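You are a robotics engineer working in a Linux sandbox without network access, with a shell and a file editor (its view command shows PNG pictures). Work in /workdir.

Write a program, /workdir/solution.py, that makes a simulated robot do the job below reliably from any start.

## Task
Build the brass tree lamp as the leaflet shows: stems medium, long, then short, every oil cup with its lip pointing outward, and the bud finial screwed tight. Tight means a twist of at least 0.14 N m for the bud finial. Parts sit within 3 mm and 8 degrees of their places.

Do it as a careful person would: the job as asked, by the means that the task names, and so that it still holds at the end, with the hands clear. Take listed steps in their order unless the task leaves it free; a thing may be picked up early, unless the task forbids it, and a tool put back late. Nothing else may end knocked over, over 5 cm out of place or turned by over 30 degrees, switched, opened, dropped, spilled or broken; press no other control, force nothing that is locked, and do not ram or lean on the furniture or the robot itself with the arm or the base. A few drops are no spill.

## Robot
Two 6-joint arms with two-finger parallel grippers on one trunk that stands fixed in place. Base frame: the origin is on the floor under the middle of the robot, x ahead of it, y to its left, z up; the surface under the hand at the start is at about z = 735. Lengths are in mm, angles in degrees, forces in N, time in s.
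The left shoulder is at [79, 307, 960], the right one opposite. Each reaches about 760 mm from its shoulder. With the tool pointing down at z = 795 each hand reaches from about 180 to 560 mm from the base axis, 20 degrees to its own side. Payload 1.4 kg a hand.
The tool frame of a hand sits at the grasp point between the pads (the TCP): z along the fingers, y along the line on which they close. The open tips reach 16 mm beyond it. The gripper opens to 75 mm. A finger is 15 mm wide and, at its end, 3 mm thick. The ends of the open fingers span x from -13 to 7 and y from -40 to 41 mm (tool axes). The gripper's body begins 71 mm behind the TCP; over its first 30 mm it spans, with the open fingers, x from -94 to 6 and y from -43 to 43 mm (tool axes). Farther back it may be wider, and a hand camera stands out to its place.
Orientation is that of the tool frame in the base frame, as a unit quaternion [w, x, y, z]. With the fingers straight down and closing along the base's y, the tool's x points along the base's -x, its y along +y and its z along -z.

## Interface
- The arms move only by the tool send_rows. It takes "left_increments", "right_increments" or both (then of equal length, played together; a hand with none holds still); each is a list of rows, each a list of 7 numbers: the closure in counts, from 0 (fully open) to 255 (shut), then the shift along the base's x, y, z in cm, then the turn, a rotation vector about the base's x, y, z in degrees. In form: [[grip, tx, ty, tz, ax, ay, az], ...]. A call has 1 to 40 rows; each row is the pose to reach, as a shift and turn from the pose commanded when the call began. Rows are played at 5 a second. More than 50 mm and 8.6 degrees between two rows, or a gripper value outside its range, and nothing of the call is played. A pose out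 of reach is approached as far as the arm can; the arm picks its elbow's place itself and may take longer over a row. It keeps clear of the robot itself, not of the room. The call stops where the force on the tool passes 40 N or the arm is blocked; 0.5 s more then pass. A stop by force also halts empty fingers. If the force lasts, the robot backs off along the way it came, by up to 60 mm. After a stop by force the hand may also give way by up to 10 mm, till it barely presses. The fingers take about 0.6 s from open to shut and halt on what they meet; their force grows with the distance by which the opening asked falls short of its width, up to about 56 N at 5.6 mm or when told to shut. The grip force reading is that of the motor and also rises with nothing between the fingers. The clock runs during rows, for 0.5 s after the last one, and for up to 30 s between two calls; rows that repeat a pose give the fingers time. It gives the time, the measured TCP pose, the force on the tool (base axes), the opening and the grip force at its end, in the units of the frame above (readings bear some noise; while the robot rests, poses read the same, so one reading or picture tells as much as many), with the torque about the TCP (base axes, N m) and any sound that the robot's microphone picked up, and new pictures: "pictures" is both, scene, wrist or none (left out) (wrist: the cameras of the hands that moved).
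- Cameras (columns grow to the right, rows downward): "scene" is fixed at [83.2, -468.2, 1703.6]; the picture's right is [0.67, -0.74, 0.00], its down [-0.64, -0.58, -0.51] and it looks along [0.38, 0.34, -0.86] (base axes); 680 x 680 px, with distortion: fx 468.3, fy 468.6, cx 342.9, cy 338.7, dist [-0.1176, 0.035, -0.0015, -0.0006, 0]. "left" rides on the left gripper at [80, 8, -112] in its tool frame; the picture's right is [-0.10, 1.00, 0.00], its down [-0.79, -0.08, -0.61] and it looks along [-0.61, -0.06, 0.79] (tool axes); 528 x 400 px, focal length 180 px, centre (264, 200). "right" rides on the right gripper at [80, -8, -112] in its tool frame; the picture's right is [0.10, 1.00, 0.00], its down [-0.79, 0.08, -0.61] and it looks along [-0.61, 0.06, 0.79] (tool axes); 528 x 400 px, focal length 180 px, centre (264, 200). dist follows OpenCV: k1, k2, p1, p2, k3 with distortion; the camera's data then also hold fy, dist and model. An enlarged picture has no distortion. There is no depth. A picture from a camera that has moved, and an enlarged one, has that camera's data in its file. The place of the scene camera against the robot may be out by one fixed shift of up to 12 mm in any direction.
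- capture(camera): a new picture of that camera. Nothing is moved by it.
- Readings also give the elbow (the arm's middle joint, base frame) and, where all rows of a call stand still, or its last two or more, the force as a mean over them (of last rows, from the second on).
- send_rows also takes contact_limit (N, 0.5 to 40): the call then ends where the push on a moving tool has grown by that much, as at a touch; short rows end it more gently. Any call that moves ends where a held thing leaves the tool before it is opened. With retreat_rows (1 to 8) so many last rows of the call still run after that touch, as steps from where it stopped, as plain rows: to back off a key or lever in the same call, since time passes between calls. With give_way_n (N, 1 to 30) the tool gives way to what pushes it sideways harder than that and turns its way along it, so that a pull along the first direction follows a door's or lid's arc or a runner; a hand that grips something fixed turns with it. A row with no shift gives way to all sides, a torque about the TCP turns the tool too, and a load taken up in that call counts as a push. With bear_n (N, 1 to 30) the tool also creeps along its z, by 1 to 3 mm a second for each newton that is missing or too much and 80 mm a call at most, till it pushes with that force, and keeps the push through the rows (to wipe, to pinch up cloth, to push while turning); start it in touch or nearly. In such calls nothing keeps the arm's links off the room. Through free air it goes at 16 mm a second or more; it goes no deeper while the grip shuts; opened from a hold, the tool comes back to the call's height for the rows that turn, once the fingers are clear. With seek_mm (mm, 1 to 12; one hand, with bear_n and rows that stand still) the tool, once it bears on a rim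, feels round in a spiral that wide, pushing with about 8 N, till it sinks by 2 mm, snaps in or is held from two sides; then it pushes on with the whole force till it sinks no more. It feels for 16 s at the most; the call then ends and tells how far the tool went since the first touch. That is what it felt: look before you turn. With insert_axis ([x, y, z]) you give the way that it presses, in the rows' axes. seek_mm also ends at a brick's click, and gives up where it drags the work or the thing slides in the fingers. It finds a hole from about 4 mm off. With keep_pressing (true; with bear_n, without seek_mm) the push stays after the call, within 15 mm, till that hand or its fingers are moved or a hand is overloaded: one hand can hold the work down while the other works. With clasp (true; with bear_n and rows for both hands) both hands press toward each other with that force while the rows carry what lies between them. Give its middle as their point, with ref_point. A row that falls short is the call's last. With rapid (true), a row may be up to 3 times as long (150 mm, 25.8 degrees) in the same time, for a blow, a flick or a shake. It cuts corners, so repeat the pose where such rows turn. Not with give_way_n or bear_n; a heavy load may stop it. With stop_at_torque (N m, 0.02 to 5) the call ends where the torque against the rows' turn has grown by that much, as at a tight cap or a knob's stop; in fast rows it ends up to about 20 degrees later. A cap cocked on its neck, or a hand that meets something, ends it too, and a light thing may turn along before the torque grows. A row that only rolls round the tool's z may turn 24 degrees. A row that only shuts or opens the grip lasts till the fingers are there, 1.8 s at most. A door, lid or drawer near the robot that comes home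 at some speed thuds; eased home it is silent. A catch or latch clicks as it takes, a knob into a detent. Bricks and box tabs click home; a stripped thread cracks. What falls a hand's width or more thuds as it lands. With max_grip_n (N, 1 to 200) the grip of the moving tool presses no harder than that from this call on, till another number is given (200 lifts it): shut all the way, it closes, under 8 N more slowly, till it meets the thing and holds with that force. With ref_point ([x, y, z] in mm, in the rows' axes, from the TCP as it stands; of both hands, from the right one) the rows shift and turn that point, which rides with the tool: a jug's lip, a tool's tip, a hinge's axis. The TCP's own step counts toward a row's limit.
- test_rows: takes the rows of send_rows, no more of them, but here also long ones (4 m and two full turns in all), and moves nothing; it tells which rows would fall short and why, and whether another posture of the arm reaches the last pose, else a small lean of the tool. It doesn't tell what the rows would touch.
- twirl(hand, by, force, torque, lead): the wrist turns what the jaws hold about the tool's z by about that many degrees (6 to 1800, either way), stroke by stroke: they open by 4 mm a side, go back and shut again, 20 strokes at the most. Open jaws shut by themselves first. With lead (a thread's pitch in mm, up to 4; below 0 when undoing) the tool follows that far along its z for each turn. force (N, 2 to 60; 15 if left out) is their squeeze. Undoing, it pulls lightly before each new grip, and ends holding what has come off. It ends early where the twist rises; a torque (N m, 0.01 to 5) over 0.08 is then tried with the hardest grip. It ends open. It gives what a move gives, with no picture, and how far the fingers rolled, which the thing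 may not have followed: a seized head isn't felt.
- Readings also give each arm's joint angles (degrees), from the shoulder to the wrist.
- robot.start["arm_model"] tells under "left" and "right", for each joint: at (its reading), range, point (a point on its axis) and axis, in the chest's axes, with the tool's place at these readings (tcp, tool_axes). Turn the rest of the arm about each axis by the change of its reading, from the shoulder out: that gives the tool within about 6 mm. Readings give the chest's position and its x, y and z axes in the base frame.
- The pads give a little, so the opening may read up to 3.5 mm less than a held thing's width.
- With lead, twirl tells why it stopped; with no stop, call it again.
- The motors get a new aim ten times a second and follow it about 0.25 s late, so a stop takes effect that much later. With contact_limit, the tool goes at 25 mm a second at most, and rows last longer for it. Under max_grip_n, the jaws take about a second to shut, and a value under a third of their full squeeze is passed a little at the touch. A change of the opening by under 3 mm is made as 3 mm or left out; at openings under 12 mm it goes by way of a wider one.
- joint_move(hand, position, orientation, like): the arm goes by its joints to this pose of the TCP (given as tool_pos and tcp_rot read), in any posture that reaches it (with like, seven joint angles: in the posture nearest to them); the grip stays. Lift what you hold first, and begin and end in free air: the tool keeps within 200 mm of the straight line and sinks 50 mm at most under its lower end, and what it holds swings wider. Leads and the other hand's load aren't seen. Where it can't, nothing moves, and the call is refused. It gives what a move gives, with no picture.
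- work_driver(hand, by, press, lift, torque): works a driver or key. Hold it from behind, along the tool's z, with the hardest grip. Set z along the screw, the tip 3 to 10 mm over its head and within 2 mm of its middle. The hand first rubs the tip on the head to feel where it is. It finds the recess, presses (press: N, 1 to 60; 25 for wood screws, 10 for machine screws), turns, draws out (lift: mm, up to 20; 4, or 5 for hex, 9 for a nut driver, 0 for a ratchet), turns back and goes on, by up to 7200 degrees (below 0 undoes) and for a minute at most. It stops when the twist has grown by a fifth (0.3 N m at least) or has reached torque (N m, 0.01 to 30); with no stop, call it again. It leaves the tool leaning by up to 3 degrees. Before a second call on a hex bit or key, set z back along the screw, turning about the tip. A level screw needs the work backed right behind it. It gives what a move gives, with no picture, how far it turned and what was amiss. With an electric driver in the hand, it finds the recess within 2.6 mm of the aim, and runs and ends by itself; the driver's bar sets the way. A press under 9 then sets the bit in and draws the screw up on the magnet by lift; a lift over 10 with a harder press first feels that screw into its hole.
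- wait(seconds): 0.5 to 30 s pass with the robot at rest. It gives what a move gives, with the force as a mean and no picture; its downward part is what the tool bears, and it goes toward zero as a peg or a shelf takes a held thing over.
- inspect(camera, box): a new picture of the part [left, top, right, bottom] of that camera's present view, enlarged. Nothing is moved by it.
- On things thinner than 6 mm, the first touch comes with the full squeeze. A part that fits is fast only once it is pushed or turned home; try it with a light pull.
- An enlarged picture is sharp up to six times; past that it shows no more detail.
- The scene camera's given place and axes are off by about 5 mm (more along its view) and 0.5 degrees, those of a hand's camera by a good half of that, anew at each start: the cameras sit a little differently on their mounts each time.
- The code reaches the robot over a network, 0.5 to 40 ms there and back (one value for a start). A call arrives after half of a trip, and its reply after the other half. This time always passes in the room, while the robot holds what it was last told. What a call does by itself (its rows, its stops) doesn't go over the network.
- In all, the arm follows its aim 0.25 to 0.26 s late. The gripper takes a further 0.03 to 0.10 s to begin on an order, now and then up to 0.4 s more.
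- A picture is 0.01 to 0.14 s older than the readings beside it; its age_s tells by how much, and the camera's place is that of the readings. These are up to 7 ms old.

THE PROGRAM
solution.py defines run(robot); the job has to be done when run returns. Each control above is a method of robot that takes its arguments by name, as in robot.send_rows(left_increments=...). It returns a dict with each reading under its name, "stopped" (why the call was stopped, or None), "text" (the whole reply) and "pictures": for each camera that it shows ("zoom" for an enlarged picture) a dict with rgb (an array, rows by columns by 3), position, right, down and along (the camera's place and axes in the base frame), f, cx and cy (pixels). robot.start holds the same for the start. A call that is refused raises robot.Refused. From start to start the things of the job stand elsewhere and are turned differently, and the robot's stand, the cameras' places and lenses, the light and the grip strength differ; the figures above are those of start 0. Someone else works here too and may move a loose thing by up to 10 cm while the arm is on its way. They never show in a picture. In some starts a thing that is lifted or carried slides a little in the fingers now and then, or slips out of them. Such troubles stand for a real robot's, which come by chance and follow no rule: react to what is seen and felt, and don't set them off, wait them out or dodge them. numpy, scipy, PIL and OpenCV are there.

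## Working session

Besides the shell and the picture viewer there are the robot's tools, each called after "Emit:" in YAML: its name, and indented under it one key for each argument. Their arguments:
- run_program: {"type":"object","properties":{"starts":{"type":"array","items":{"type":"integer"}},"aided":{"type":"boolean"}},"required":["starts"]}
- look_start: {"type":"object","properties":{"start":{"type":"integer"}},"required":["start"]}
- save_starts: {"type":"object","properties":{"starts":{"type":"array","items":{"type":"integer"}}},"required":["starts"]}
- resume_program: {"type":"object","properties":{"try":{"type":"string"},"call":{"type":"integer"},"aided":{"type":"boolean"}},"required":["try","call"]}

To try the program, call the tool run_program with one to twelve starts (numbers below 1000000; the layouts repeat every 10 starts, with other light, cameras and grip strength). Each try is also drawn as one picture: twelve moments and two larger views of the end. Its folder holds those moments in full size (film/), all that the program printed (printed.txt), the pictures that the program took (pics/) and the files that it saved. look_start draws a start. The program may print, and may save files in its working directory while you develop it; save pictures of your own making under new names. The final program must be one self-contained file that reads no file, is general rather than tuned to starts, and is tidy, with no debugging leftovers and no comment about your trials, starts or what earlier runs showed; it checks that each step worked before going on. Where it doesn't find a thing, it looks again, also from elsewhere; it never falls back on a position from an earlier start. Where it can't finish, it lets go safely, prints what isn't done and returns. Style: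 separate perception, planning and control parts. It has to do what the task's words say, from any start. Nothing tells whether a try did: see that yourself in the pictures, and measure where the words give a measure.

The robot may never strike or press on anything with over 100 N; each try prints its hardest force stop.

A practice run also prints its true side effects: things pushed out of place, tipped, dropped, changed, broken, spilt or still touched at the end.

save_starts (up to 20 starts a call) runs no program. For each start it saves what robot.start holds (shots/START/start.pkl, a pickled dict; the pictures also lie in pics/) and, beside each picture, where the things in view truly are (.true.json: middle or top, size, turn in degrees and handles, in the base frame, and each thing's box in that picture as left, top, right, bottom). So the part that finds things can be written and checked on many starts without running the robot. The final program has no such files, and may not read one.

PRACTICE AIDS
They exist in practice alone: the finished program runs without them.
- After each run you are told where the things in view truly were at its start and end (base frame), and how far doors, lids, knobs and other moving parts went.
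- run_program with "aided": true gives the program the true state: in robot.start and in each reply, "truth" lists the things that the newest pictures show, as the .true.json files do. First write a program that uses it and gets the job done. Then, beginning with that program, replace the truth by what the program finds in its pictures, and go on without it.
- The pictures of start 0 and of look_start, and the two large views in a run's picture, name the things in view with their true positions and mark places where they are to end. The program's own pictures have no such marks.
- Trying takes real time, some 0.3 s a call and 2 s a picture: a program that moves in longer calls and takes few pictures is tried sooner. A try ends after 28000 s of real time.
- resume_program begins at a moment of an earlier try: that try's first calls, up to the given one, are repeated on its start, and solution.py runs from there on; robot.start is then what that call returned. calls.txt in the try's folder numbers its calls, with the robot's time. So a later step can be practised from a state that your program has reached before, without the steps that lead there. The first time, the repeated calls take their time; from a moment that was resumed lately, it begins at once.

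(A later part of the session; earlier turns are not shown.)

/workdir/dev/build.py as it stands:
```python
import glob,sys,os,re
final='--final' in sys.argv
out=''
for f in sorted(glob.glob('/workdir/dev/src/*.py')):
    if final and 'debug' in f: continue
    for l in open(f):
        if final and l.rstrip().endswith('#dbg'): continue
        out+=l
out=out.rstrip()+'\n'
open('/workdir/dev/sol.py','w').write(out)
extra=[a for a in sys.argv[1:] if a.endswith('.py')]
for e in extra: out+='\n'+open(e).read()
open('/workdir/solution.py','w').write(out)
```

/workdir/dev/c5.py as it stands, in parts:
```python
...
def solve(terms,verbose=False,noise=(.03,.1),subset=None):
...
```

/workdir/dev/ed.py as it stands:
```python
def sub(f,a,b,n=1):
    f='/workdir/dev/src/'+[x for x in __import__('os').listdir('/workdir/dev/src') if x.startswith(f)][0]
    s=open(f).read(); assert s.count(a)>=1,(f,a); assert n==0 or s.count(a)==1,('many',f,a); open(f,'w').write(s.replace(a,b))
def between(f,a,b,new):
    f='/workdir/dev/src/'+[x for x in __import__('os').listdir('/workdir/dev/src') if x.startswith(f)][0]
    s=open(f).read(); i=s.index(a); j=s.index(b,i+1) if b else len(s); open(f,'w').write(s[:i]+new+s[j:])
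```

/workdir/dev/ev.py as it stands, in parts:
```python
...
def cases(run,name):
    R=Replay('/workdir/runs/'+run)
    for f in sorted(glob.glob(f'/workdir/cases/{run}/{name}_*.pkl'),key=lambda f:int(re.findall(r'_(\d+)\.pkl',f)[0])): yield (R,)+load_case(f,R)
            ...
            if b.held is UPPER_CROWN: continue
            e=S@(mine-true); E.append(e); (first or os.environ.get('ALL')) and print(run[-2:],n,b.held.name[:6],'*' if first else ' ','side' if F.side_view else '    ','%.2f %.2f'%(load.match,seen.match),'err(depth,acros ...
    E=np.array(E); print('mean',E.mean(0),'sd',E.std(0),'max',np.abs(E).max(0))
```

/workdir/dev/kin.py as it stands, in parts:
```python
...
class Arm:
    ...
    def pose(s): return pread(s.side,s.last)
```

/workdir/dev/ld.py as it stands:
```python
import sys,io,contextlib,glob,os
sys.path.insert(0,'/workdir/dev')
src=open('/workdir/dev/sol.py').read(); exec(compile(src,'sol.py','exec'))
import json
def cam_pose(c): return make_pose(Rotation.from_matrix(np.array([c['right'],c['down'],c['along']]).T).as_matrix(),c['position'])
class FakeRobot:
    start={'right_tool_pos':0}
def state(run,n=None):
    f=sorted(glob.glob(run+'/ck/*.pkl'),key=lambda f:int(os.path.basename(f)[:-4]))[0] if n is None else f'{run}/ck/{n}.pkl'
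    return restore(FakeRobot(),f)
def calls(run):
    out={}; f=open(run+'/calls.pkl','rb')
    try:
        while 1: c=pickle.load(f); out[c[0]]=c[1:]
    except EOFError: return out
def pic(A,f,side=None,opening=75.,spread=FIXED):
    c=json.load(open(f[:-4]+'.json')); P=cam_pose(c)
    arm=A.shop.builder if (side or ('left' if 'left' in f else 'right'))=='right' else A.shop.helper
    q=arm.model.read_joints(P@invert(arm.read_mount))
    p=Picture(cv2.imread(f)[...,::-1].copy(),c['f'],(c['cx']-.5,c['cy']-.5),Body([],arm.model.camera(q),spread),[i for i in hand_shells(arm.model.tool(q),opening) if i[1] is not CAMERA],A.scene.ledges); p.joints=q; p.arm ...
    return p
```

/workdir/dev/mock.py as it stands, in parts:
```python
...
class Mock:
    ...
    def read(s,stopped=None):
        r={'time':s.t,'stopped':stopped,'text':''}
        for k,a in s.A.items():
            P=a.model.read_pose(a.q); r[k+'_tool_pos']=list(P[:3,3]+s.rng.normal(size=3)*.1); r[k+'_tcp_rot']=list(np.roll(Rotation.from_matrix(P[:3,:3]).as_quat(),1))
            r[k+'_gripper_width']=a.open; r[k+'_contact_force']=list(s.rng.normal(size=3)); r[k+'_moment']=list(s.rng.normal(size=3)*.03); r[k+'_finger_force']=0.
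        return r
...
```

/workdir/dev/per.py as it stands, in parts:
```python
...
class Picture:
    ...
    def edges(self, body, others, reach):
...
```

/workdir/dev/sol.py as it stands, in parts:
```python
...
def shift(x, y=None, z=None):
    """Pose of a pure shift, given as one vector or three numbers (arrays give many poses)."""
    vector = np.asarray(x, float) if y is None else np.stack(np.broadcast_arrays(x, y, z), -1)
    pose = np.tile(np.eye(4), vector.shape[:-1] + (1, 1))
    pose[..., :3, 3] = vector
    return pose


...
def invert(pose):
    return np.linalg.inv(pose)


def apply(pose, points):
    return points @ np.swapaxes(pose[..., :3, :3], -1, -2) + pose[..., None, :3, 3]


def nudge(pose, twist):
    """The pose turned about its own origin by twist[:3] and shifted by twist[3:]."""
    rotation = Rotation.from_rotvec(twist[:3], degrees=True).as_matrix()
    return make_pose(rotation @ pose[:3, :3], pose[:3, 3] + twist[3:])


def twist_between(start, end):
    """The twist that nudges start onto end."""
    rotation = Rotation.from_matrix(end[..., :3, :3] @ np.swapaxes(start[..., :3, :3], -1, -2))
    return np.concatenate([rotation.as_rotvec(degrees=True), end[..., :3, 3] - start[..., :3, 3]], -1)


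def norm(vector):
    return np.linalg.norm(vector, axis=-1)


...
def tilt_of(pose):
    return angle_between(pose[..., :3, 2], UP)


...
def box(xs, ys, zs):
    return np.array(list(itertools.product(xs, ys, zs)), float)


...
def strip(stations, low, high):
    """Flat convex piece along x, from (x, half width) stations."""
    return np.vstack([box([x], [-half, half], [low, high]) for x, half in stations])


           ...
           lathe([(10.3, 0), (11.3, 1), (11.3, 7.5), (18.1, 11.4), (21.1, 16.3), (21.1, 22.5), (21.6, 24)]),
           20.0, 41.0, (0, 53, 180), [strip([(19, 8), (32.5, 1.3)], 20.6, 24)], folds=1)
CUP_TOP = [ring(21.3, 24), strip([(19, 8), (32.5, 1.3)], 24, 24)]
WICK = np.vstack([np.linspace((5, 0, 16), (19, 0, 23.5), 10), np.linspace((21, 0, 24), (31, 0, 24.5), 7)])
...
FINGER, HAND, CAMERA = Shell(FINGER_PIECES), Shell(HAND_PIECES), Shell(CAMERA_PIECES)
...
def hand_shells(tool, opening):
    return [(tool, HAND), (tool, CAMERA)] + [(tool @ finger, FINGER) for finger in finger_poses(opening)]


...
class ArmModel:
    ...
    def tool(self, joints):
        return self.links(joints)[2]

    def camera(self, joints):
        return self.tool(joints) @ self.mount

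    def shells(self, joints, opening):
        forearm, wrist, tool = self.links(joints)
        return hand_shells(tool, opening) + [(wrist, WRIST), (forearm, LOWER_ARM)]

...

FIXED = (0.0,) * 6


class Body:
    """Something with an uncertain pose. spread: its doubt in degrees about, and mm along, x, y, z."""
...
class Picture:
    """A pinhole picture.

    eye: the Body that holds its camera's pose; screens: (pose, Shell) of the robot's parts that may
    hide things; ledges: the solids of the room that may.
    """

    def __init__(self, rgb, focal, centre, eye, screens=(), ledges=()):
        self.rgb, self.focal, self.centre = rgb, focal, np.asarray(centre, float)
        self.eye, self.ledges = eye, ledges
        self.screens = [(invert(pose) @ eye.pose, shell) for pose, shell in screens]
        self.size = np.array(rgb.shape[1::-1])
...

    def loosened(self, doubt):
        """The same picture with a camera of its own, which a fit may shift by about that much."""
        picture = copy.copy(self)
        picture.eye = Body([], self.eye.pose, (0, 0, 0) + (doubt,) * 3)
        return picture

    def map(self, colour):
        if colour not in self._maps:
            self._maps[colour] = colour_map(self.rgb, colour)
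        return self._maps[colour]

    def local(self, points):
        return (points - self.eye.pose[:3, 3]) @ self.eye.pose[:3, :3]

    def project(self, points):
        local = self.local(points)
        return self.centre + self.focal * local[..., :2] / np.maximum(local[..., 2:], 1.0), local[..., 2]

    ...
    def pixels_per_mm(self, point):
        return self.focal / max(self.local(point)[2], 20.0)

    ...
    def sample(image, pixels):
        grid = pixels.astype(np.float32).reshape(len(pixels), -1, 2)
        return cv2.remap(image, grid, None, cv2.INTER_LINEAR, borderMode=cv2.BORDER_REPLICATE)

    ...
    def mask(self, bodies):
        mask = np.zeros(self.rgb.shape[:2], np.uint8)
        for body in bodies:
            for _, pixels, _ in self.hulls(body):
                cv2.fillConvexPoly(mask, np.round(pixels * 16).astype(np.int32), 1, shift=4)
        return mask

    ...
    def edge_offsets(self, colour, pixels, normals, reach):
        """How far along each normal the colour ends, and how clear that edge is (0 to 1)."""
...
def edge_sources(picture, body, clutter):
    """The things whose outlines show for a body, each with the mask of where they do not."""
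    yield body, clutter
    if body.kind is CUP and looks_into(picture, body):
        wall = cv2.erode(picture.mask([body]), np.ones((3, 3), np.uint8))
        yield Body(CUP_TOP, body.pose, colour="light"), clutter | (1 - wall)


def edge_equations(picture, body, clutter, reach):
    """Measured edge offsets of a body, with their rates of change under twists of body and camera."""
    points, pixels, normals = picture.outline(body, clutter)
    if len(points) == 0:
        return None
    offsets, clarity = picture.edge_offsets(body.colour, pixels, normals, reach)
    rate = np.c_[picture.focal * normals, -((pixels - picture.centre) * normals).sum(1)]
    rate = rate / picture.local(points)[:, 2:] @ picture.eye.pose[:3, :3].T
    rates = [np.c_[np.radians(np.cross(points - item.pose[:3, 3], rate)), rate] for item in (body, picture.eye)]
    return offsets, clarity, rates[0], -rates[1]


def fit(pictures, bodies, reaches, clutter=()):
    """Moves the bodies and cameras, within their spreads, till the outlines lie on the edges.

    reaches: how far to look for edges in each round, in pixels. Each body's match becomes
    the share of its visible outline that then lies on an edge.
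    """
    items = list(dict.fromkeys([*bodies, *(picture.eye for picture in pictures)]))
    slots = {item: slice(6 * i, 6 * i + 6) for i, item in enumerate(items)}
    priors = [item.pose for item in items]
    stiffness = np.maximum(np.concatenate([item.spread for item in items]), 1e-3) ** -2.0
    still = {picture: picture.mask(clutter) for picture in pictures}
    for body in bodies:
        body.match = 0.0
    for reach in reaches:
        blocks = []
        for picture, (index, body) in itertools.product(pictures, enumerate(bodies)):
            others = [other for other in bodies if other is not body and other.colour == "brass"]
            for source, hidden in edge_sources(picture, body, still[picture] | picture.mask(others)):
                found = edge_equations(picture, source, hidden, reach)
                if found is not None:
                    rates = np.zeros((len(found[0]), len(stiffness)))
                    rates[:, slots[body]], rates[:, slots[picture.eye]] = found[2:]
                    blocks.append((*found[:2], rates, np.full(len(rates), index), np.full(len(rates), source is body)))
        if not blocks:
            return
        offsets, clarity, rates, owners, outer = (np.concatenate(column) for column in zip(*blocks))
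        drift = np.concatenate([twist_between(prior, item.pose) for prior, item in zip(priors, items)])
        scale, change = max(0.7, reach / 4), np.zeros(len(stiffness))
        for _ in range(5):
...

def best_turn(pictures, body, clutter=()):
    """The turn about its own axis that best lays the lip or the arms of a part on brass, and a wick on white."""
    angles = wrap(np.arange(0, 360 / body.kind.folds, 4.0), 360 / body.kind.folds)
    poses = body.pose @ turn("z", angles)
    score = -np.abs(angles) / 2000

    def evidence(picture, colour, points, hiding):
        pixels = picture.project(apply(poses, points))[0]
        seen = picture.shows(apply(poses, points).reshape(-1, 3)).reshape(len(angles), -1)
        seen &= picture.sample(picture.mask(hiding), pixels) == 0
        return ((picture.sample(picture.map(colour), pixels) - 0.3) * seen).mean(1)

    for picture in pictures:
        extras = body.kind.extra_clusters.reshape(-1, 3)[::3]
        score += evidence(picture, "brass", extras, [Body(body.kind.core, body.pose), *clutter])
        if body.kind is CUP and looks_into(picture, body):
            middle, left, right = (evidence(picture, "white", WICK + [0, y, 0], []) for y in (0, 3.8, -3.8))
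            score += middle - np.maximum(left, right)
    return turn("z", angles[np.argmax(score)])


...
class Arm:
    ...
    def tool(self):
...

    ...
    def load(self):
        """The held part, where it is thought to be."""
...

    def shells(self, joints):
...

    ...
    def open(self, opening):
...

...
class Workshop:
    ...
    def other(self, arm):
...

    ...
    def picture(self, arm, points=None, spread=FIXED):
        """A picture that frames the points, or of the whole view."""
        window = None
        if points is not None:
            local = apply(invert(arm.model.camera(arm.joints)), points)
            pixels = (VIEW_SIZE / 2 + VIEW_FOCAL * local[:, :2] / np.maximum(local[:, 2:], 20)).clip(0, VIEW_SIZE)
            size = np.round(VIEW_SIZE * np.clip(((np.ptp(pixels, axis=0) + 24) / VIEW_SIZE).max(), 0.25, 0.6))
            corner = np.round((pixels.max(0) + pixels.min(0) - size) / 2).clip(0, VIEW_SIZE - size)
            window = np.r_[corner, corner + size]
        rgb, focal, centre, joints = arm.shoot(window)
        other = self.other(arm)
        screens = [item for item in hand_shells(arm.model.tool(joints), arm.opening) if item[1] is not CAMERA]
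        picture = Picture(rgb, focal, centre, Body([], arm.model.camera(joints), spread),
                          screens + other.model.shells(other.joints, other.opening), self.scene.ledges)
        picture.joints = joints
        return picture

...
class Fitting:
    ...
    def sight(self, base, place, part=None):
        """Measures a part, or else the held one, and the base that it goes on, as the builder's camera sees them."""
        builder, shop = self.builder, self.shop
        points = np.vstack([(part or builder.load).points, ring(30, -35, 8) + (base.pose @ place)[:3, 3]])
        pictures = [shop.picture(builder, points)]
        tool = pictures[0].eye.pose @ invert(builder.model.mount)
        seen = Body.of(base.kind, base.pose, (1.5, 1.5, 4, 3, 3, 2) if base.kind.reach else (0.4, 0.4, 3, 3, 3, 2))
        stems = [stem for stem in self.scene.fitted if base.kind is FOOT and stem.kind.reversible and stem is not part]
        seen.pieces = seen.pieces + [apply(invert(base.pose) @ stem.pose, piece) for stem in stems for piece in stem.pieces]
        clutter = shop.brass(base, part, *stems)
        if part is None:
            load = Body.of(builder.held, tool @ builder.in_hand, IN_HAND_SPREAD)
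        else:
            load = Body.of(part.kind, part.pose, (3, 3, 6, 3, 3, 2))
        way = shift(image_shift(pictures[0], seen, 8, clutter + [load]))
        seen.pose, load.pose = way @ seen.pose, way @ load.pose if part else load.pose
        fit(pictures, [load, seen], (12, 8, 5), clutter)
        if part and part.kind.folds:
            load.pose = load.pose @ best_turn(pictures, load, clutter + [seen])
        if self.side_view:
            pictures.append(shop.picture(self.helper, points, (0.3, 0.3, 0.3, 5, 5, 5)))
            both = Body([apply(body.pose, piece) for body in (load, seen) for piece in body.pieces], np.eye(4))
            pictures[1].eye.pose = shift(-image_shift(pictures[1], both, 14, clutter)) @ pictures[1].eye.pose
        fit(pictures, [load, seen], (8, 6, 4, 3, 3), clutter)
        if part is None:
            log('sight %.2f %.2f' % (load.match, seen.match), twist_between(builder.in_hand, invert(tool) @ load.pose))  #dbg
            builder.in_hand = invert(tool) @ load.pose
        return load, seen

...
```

View /workdir/view/a.png

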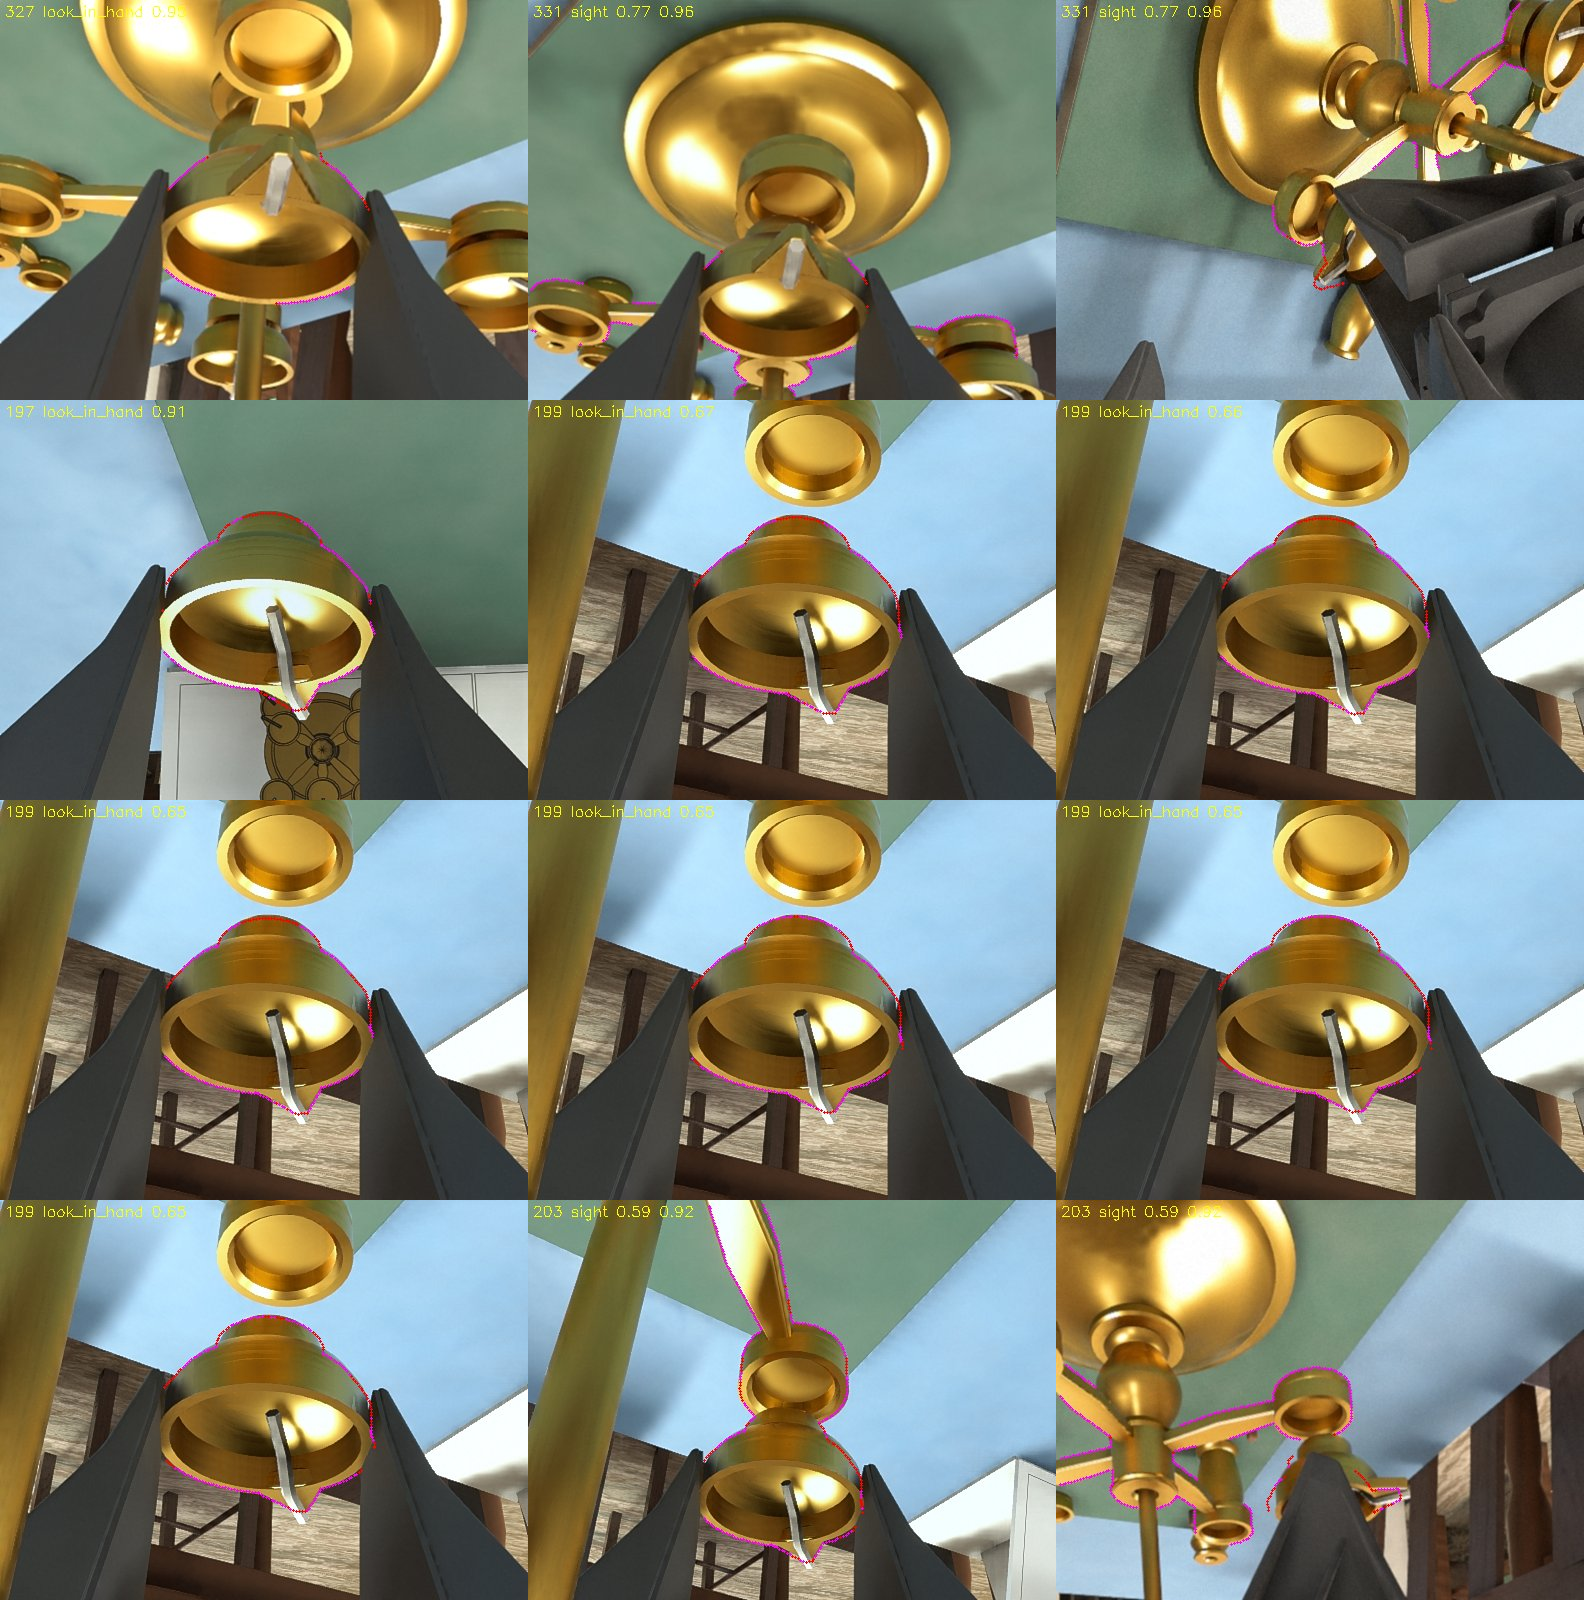

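```bash
cd /workdir/dev && cat > e4.py <<'E'
from ed import *
between('c_','def edge_equations(','def best_turn(','''def edge_equations(picture, body, clutter, reach):
    """Measured edge offsets of a body, with their rates of change under twists of body and camera, and with its girth."""
    points, pixels, normals = picture.outline(body, clutter)
    if len(points) == 0:
        return None
    offsets, clarity = picture.edge_offsets(body.colour, pixels, normals, reach)
    depths = picture.local(points)[:, 2:]
    rate = np.c_[picture.focal * normals, -((pixels - picture.centre) * normals).sum(1)] / depths @ picture.eye.pose[:3, :3].T
    rates = [np.c_[np.radians(np.cross(points - item.pose[:3, 3], rate)), rate] for item in (body, picture.eye)]
    return offsets, clarity, rates[0], -rates[1], picture.focal / depths[:, 0]


def fit(pictures, bodies, reaches, clutter=()):
    """Moves the bodies and cameras, within their spreads, till the outlines lie on the edges.

    reaches: how far to look for edges in each round, in pixels. Each body's match becomes
    the share of its visible outline that then lies on an edge. Brass mirrors what is round it,
    so in each picture it may look a little thinner or stouter than it is.
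    """
    items = list(dict.fromkeys([*bodies, *(picture.eye for picture in pictures)]))
    slots = {item: slice(6 * i, 6 * i + 6) for i, item in enumerate(items)}
    priors = [item.pose for item in items]
    pairs = list(itertools.product(pictures, enumerate(bodies)))
    girth_doubts = [GIRTH_DOUBT * (body.colour == "brass") for _, (_, body) in pairs]
    stiffness = np.maximum(np.concatenate([item.spread for item in items] + [girth_doubts]), 1e-3) ** -2.0
    still = {picture: picture.mask(clutter) for picture in pictures}
    for body in bodies:
        body.match = 0.0
    for reach in reaches:
        blocks = []
        for girth, (picture, (index, body)) in enumerate(pairs, 6 * len(items)):
            others = [other for other in bodies if other is not body and other.colour == "brass"]
            for source, hidden in edge_sources(picture, body, still[picture] | picture.mask(others)):
                found = edge_equations(picture, source, hidden, reach)
                if found is not None:
                    rates = np.zeros((len(found[0]), len(stiffness)))
                    rates[:, slots[body]], rates[:, slots[picture.eye]], rates[:, girth] = found[2:]
                    blocks.append((*found[:2], rates, np.full(len(rates), index), np.full(len(rates), source is body)))
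        if not blocks:
            return
        offsets, clarity, rates, owners, outer = (np.concatenate(column) for column in zip(*blocks))
        drift = np.concatenate([twist_between(prior, item.pose) for prior, item in zip(priors, items)] + [np.zeros(len(pairs))])
        scale, change = max(0.7, reach / 4), np.zeros(len(stiffness))
        for _ in range(5):
            weights = clarity / (scale ** 2 + (offsets - rates @ change) ** 2) / 4
            information = rates.T @ (rates * weights[:, None]) + np.diag(stiffness)
            change = np.linalg.solve(information, rates.T @ (weights * offsets) - stiffness * drift)
        for item in items:
            item.pose = nudge(item.pose, change[slots[item]])
    on_edge = (clarity > 0.3) * np.clip(2.2 - np.abs(offsets - rates @ change), 0, 1)
    covariance = np.linalg.inv(information)
    for item in items:
        item.covariance = covariance[slots[item], slots[item]]
    for index, body in enumerate(bodies):
        own = owners == index
        body.match = min(on_edge[own].sum() / (np.where(outer[own], 1.0, 0.5).sum() + 5), 0.97)


def best_shift(picture, body, ways, clutter=()):
    """Of the given shifts, the one that best lays the body's outline on the picture's edges."""
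    outlines = [(source.colour, *picture.outline(source, hidden))
                for source, hidden in edge_sources(picture, body, picture.mask(clutter))]
    points = outlines[0][1]
    if len(points) < 10:
        return np.zeros(3)
    shifts = picture.project(points.mean(0) + ways)[0] - picture.project(points.mean(0))[0]
    step, every, score = max(1.0, np.abs(shifts).max() / 20), len(points) // 150 + 1, 0
    for colour, _, pixels, normals in (outline for outline in outlines if len(outline[1])):
        image = cv2.GaussianBlur(picture.map(colour), (0, 0), step * 0.6)
        inner, outer = (picture.sample(image, shifts[:, None] + (pixels + side * step * normals)[::every])
                        for side in (-1, 1))
        score = score + (inner - outer).clip(-0.6, 0.6).sum(1)
    return ways[np.argmax(score * (1 - 0.25 * (norm(ways) / np.abs(ways).max()) ** 2))]


def image_shift(picture, body, radius, clutter=()):
    """The same for shifts across the view, up to radius mm."""
    steps = np.linspace(-radius, radius, 41)
    return best_shift(picture, body, box(steps, steps, [0]) @ picture.eye.pose[:3, :3].T, clutter)


''')
sub('c_','FIXED = (0.0,) * 6\n','FIXED = (0.0,) * 6\nGIRTH_DOUBT = 0.3\n')
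between('g_','''            both = Body([apply(body.pose''','''        fit(pictures, [load, seen], (8, 6, 4, 3, 3), clutter)''','''            pictures[1].eye.pose = shift(-image_shift(pictures[1], seen, 14, clutter + [load])) @ pictures[1].eye.pose
            ray = load.middle - pictures[0].eye.pose[:3, 3]
            depths = np.outer(np.linspace(-9, 9, 37), ray / norm(ray))
            load.pose = shift(best_shift(pictures[1], load, depths, clutter + [seen])) @ load.pose
''')
E
python3 e4.py; cd ..; python3 dev/build.py; cd dev;  python3 ev.py cup 017_start22 017_start25 017_start29; for g in 0.001 0.6; do X="GIRTH_DOUBT=$g" python3 ev.py cup 017_start22 017_start25 017_start29 | tail -1; done
```

```text
22 189 oil cu * side 0.63 0.94 err(depth,across,z) [ 1.3 -0.9 -0.1] tilt 1.6/0
22 243 oil cu * side 0.93 0.88 err(depth,across,z) [1.1 0.9 2.6] tilt 0.6/0
22 297 oil cu * side 0.95 0.94 err(depth,across,z) [0.8 1.4 1.3] tilt 1.2/1
25 214 oil cu * side 0.74 0.94 err(depth,across,z) [ 1.  -1.4  1.3] tilt 3.1/1
25 269 oil cu * side 0.80 0.91 err(depth,across,z) [0.1 1.1 2. ] tilt 0.6/4
25 329 oil cu * side 0.89 0.96 err(depth,across,z) [0.2 0.6 1.9] tilt 0.3/0
25 384 oil cu * side 0.88 0.96 err(depth,across,z) [ 0.7 -0.7  1.6] tilt 0.9/1
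25 501 oil cu * side 0.88 0.84 err(depth,across,z) [ 1.1 -0.2  1.5] tilt 0.8/0
25 552 oil cu * side 0.86 0.95 err(depth,across,z) [0.5 0.1 1.4] tilt 0.7/0
25 606 oil cu * side 0.73 0.88 err(depth,across,z) [ 1.  -0.3  1.5] tilt 1.2/1
29 201 oil cu * side 0.59 0.93 err(depth,across,z) [-4.  -0.4  4.5] tilt 2.5/0
29 261 oil cu * side 0.77 0.95 err(depth,across,z) [ 0.4 -1.6  0.2] tilt 1.2/1
29 318 oil cu * side 0.77 0.89 err(depth,across,z) [0.8 0.4 2.9] tilt 1.6/4
29 375 oil cu * side 0.79 0.95 err(depth,across,z) [0.  1.5 2.3] tilt 0.7/1
mean [-0.1   0.07  2.19] sd [1.73 0.86 1.21] max [4.56 1.92 5.12]
mean [-0.38  0.14  2.52] sd [1.88 0.86 1.61] max [4.53 1.99 6.02]
mean [-0.04  0.05  2.16] sd [1.7  0.84 1.17] max [4.48 1.92 4.98]
```

```bash
cd /workdir/dev && cat > ev2.py <<'E'
from ev import *
import ld
run,N=sys.argv[1],int(sys.argv[2]); ims=[]
def ov(p,bodies,clutter):
    im=cv2.resize(p.rgb,None,fx=1.5,fy=1.5,interpolation=cv2.INTER_CUBIC)
    for b in bodies:
        for src,hid in edge_sources(p,b,p.mask([*clutter,*[o for o in bodies if o is not b]])):
            pts,uv,n=p.outline(src,hid)
            if not len(pts): continue
            off,w=p.edge_offsets(src.colour,uv,n,4)
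            for q,nn,o,ww in zip(uv,n,off,w):
                cv2.circle(im,tuple(((q+.5)*1.5).astype(int).tolist()),1,(255,0,255) if src is b else (0,0,255),-1)
                if ww>.3: cv2.circle(im,tuple(((q+nn*o+.5)*1.5).astype(int).tolist()),1,(0,255,0),-1)
    return im
old=ld.fit
def fit2(P,B,r,c=()):
    if len(P)==2 and os.environ.get('PRE'): ims.extend(ov(p,B,c) for p in P)
    old(P,B,r,c); print(r,[b.pose[:3,3] for b in B],[round(b.match,2) for b in B])
    if len(P)==2 or r[-1]==3: ims.extend(ov(p,B,c) for p in P)
ld.fit=fit2
for R,n,F,a,k in cases(run,sys.argv[3] if len(sys.argv)>3 else 'sight'):
    if n==N: getattr(F,sys.argv[3] if len(sys.argv)>3 else 'sight')(*a,**k); break
ims=ims[:4]; ims+=[ims[0]*0]*(len(ims)%2)
cv2.imwrite('/workdir/view/a.png',np.vstack([np.hstack(ims[i:i+2]) for i in range(0,len(ims),2)])[...,::-1])
E
PRE=1 python3 ev2.py 017_start29 201
```

```text
(12, 8, 5) [array([ 521.16, -195.59,  855.88]), array([ 466.96, -256.36,  830.87])] [np.float64(0.67), np.float64(0.87)]
(8, 6, 4, 3, 3) [array([ 518.29, -197.25,  857.97]), array([ 467.11, -255.97,  831.36])] [np.float64(0.59), np.float64(0.93)]
```

View /workdir/view/a.png

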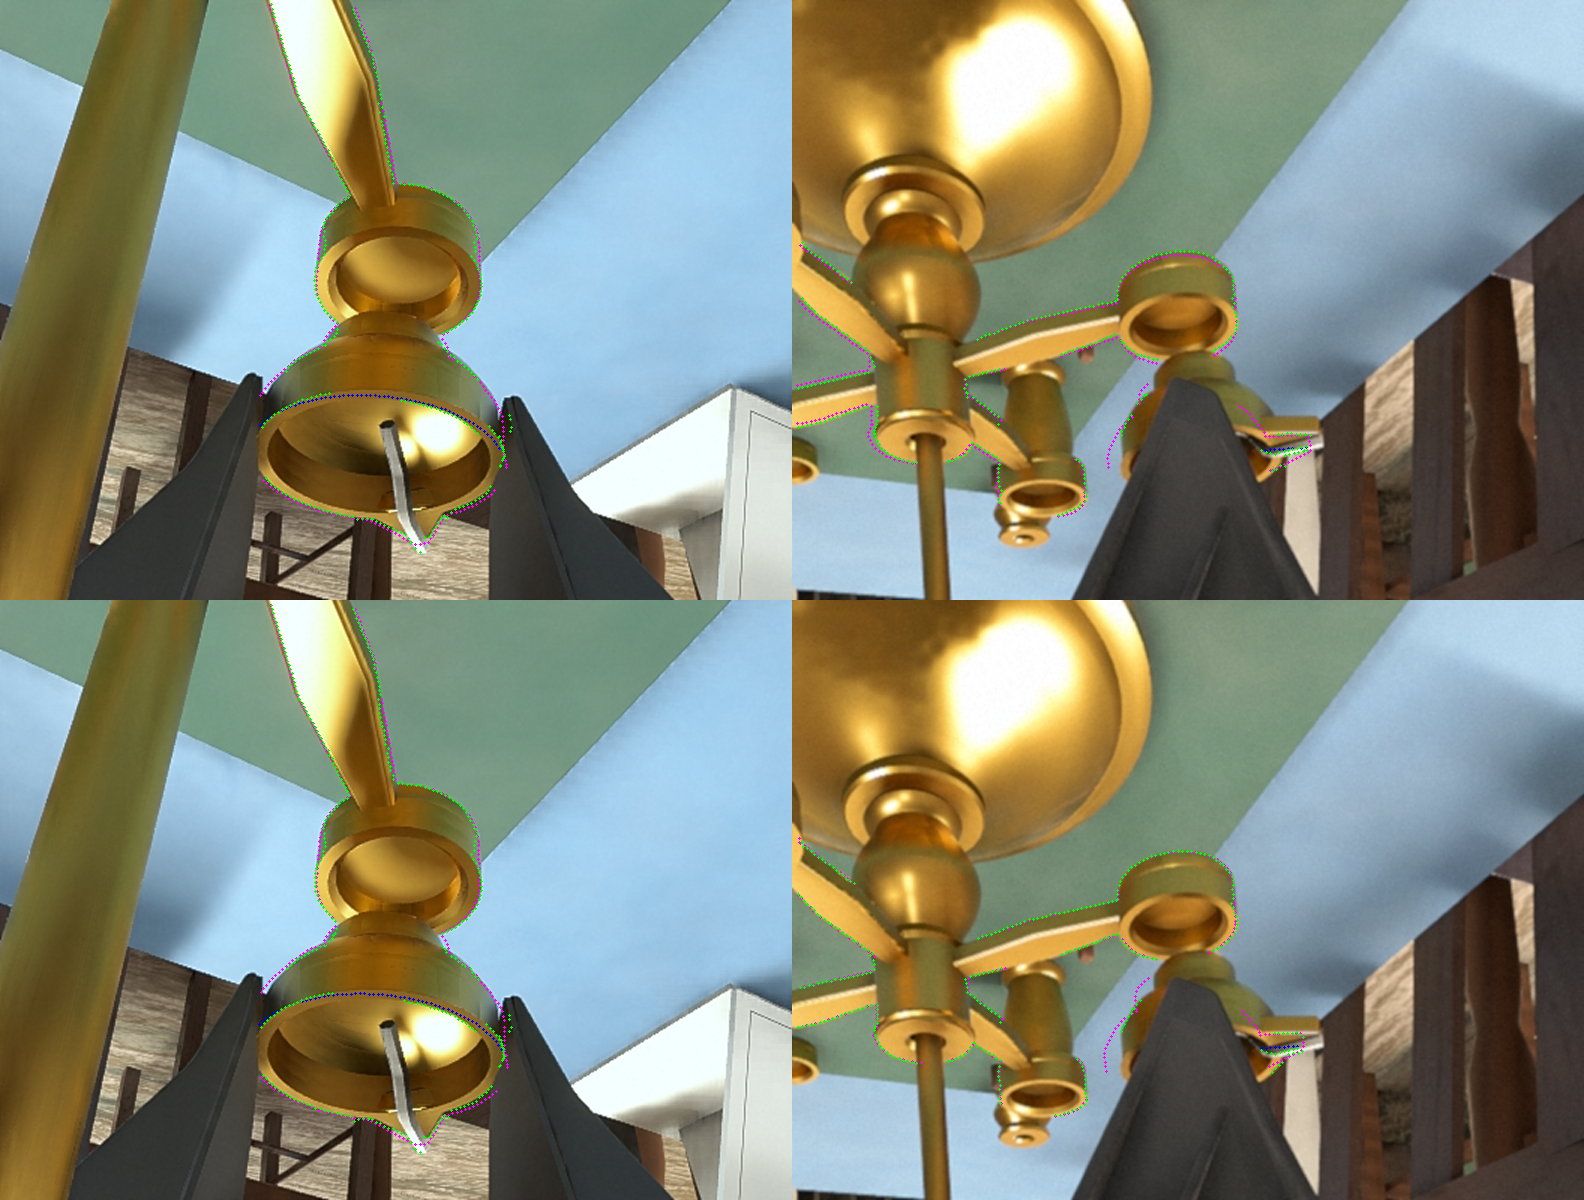

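```bash
cd /workdir/dev && cat > e4.py <<'E'
from ed import *
between('c_','''    eye: the Body that holds its camera's pose''','''    def loosened(''','''    eye: the Body that holds its camera's pose. Things may be hidden by the camera's own hand, which
    rides with it, by the other arm, both given as (pose, Shell) pairs, and by ledges, the solids of the room.
    """

    def __init__(self, rgb, focal, centre, eye, own_hand=(), other_arm=(), ledges=()):
        self.rgb, self.focal, self.centre = rgb, focal, np.asarray(centre, float)
        self.eye, self.other_arm, self.ledges = eye, other_arm, ledges
        self.own_hand = [(invert(pose) @ eye.pose, shell) for pose, shell in own_hand]
        self.size = np.array(rgb.shape[1::-1])
        self._maps = {}

    @property
    def screens(self):
        """The robot's shells, each with the camera's pose in its frame."""
        return self.own_hand + [(invert(pose) @ self.eye.pose, shell) for pose, shell in self.other_arm]

''')
sub('f_','''        screens = [item for item in hand_shells(arm.model.tool(joints), arm.opening) if item[1] is not CAMERA]
        picture = Picture(rgb, focal, centre, Body([], arm.model.camera(joints), spread),
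                          screens + other.model.shells(other.joints, other.opening), self.scene.ledges)
''','''        hand = [item for item in hand_shells(arm.model.tool(joints), arm.opening) if item[1] is not CAMERA]
        picture = Picture(rgb, focal, centre, Body([], arm.model.camera(joints), spread),
                          hand, other.model.shells(other.joints, other.opening), self.scene.ledges)
''')
E
python3 e4.py; sed -i 's/if i\[1\] is not CAMERA\],A.scene.ledges)/if i[1] is not CAMERA],(),A.scene.ledges)/' ld.py; cd ..; python3 dev/build.py; cd dev
python3 - <<'E'
s=open('ev.py').read()
s=s.replace("E.append(e);","E.append(np.r_[e,load.match*100,tilt_of(load.pose)-t['tilt']]);")
open('ev.py','w').write(s)
E
RUNS="017_start22 017_start25 017_start29"; python3 ev.py cup $RUNS | tail -5
for p in "19,8,33.5,1.0,18" "19,8,33,0.8,19.3" "19,7.5,34,0.5,19.3"; do X="a,b,c,d,e=$p; CUP.pieces[-1]=strip([(a,b),(c,d)],e,24); CUP_TOP[1]=strip([(a,b),(c,d)],24,24)" python3 ev.py cup $RUNS | tail -1; done
```

```text
29 201 oil cu * side 0.77 0.96 err(depth,across,z) [ 0.8 -0.7  0.6] tilt 2.4/0
29 261 oil cu * side 0.76 0.95 err(depth,across,z) [ 0.4 -1.5  0.3] tilt 1.2/1
29 318 oil cu * side 0.79 0.88 err(depth,across,z) [0.9 0.4 2.7] tilt 1.3/4
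29 375 oil cu * side 0.86 0.96 err(depth,across,z) [0.6 2.  1.9] tilt 0.3/1
mean [ 0.11  0.07  2.   78.47 -0.41] sd [ 1.74  0.9   1.22 11.99  1.69] max [ 4.99  1.97  5.36 97.    3.34]
mean [ 0.5   0.01  1.86 76.86 -0.49] sd [ 0.76  0.79  0.56 10.31  1.67] max [ 2.21  1.64  3.12 95.65  3.38]
mean [ 0.06  0.06  2.08 79.4  -0.48] sd [ 1.96  0.83  1.36 12.65  1.64] max [ 5.81  1.79  5.83 97.    3.4 ]
mean [ 0.08  0.11  2.05 78.66 -0.62] sd [ 1.93  0.84  1.36 12.52  1.55] max [ 5.37  1.78  5.71 97.    3.12]
```

```bash
cd /workdir/dev && python3 - <<'E'
from ed import *
sub('b_','[strip([(19, 8), (32.5, 1.3)], 20.6, 24)], folds=1)','[strip([(19, 8), (33.5, 1.0)], 18, 24)], folds=1)')
sub('b_','strip([(19, 8), (32.5, 1.3)], 24, 24)]','strip([(19, 8), (33.5, 1.0)], 24, 24)]')
E
cd ..; python3 dev/build.py; cd dev; cat > ev3.py <<'E'
from ev import *
import ld
ims=[]
def ov(p,bodies,clutter):
    b=bodies[0]; c=p.project(b.middle)[0]; h=p.pixels_per_mm(b.middle)*42; k=200/h; M=np.c_[np.eye(2)*k,200-c*k]
    im=cv2.warpAffine(p.rgb,M,(400,400),flags=cv2.INTER_CUBIC)
    for src,hid in edge_sources(p,b,p.mask([*clutter,*bodies[1:]])):
        pts,uv,n=p.outline(src,hid)
        for q in uv: cv2.circle(im,tuple(np.round(M@np.r_[q,1]).astype(int).tolist()),1,(255,0,255) if src is b else (0,0,255),-1)
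    return im
old=ld.fit
def fit2(P,B,r,c=()):
    old(P,B,r,c)
    if len(P)==2: ims.extend(ov(p,B,c) for p in P)
ld.fit=fit2
for a in sys.argv[1:]:
    run,N=a.split(':')
    for R,n,F,a,k in cases('017_start'+run if len(run)<4 else run,'sight'):
        if n==int(N): F.sight(*a,**k); break
ims+=[ims[0]*0]*(-len(ims)%4)
cv2.imwrite('/workdir/view/a.png',np.vstack([np.hstack(ims[i:i+4]) for i in range(0,len(ims),4)])[...,::-1])
E
python3 ev3.py 29:201 22:189 25:269 29:318 25:214 29:261
```

```text
(no output)
```

View /workdir/view/a.png

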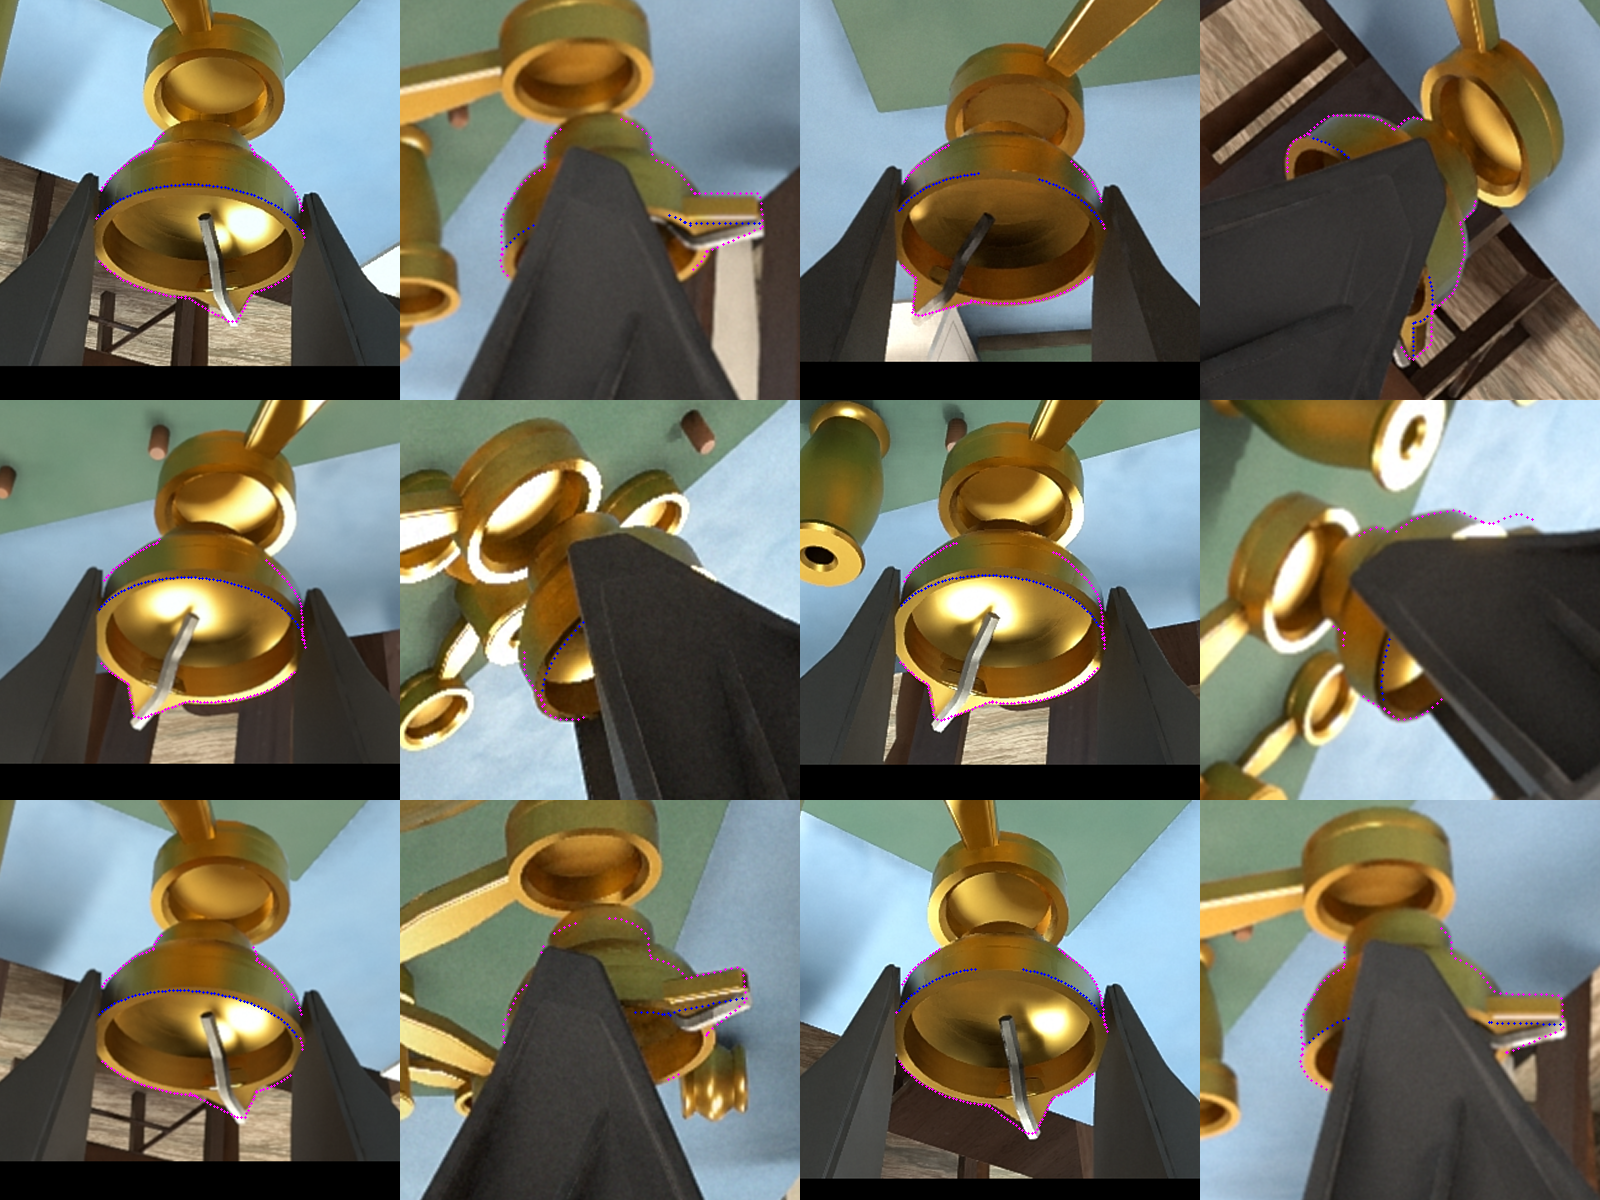

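```bash
cd /workdir/dev && python3 - <<'E'
from ed import *
sub('b_','(33.5, 1.0)], 18, 24)','(33.5, 1.0)], 18.4, 24)')
E
cd ..; python3 dev/build.py; python3 dev/replay.py runs/017_start21 >/dev/null; cd dev; RUNS="017_start22 017_start25 017_start29 017_start21"; python3 ev.py cup $RUNS | tail -1; ALL=1 python3 ev.py stem $RUNS;  ALL=1 python3 ev.py crown $RUNS
```

```text
mean [ 0.62  0.02  1.75 77.89 -0.54] sd [ 0.67  0.86  0.57 10.16  1.67] max [ 2.21  1.75  3.   94.58  3.39]
22 97 medium * side 0.87 0.95 err(depth,across,z) [ 0.4 -1.3  1. ] tilt 0.7/0
22 100 medium   side 0.58 0.96 err(depth,across,z) [ 1.2 -0.8  0.4] tilt 0.7/0
22 103 medium   side 0.62 0.96 err(depth,across,z) [ 3.1 -1.   0.3] tilt 0.3/0
22 106 medium   side 0.56 0.96 err(depth,across,z) [ 0.2 -1.6  0.9] tilt 0.4/0
25 121 medium * side 0.93 0.97 err(depth,across,z) [ 0.1 -0.5  0.7] tilt 0.8/1
25 124 medium   side 0.94 0.95 err(depth,across,z) [ 0.5 -0.4  0.2] tilt 0.6/0
25 127 medium   side 0.91 0.96 err(depth,across,z) [ 0.5 -0.2  0.6] tilt 0.7/0
25 416 long s * side 0.96 0.93 err(depth,across,z) [ 0.7 -0.7  0.4] tilt 0.7/180
25 419 long s   side 0.95 0.95 err(depth,across,z) [1.  0.1 1. ] tilt 0.4/179
29 75 medium * side 0.89 0.95 err(depth,across,z) [ 0.2 -0.7 -0.7] tilt 0.5/0
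29 78 medium   side 0.84 0.95 err(depth,across,z) [ 0.3 -0.2 -0.1] tilt 0.7/0
29 81 medium   side 0.85 0.95 err(depth,across,z) [ 0.4 -0.2 -0.8] tilt 0.0/0
29 84 medium   side 0.85 0.96 err(depth,across,z) [ 0.  -0.8 -0.7] tilt 0.4/0
29 87 medium   side 0.87 0.94 err(depth,across,z) [ 0.8 -0.4  0.2] tilt 0.2/0
29 90 medium   side 0.85 0.94 err(depth,across,z) [-0.1 -0.3  0.1] tilt 0.4/0
21 97 medium * side 0.92 0.97 err(depth,across,z) [ 1.  -0.2  0.6] tilt 0.4/0
21 100 medium   side 0.90 0.97 err(depth,across,z) [ 0.8 -0.3  0.5] tilt 0.6/0
mean [  0.66  -0.56   0.28  84.11 -20.67] sd [ 0.72  0.43  0.57 12.4  57.79] max [  3.14   1.62   1.04  96.22 179.28]
22 157 four-a * side 0.89 0.97 err(depth,across,z) [0.8 0.1 0.1] tilt 0.4/0
22 160 four-a   side 0.91 0.97 err(depth,across,z) [ 0.6 -0.4 -0.3] tilt 0.2/0
25 179 four-a * side 0.90 0.97 err(depth,across,z) [0.7 0.4 0.1] tilt 0.5/0
25 182 four-a   side 0.89 0.97 err(depth,across,z) [0.9 0.5 0.8] tilt 0.3/0
25 185 four-a   side 0.89 0.97 err(depth,across,z) [0.5 0.5 0.5] tilt 0.2/0
29 147 four-a * side 0.89 0.97 err(depth,across,z) [ 0.8 -0.  -0.3] tilt 0.3/0
29 150 four-a   side 0.90 0.97 err(depth,across,z) [ 0.8 -0.1  0.5] tilt 0.2/0
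mean [ 0.71  0.13  0.2  89.59  0.28] sd [0.13 0.31 0.38 0.75 0.11] max [ 0.88  0.49  0.75 91.19  0.48]
```

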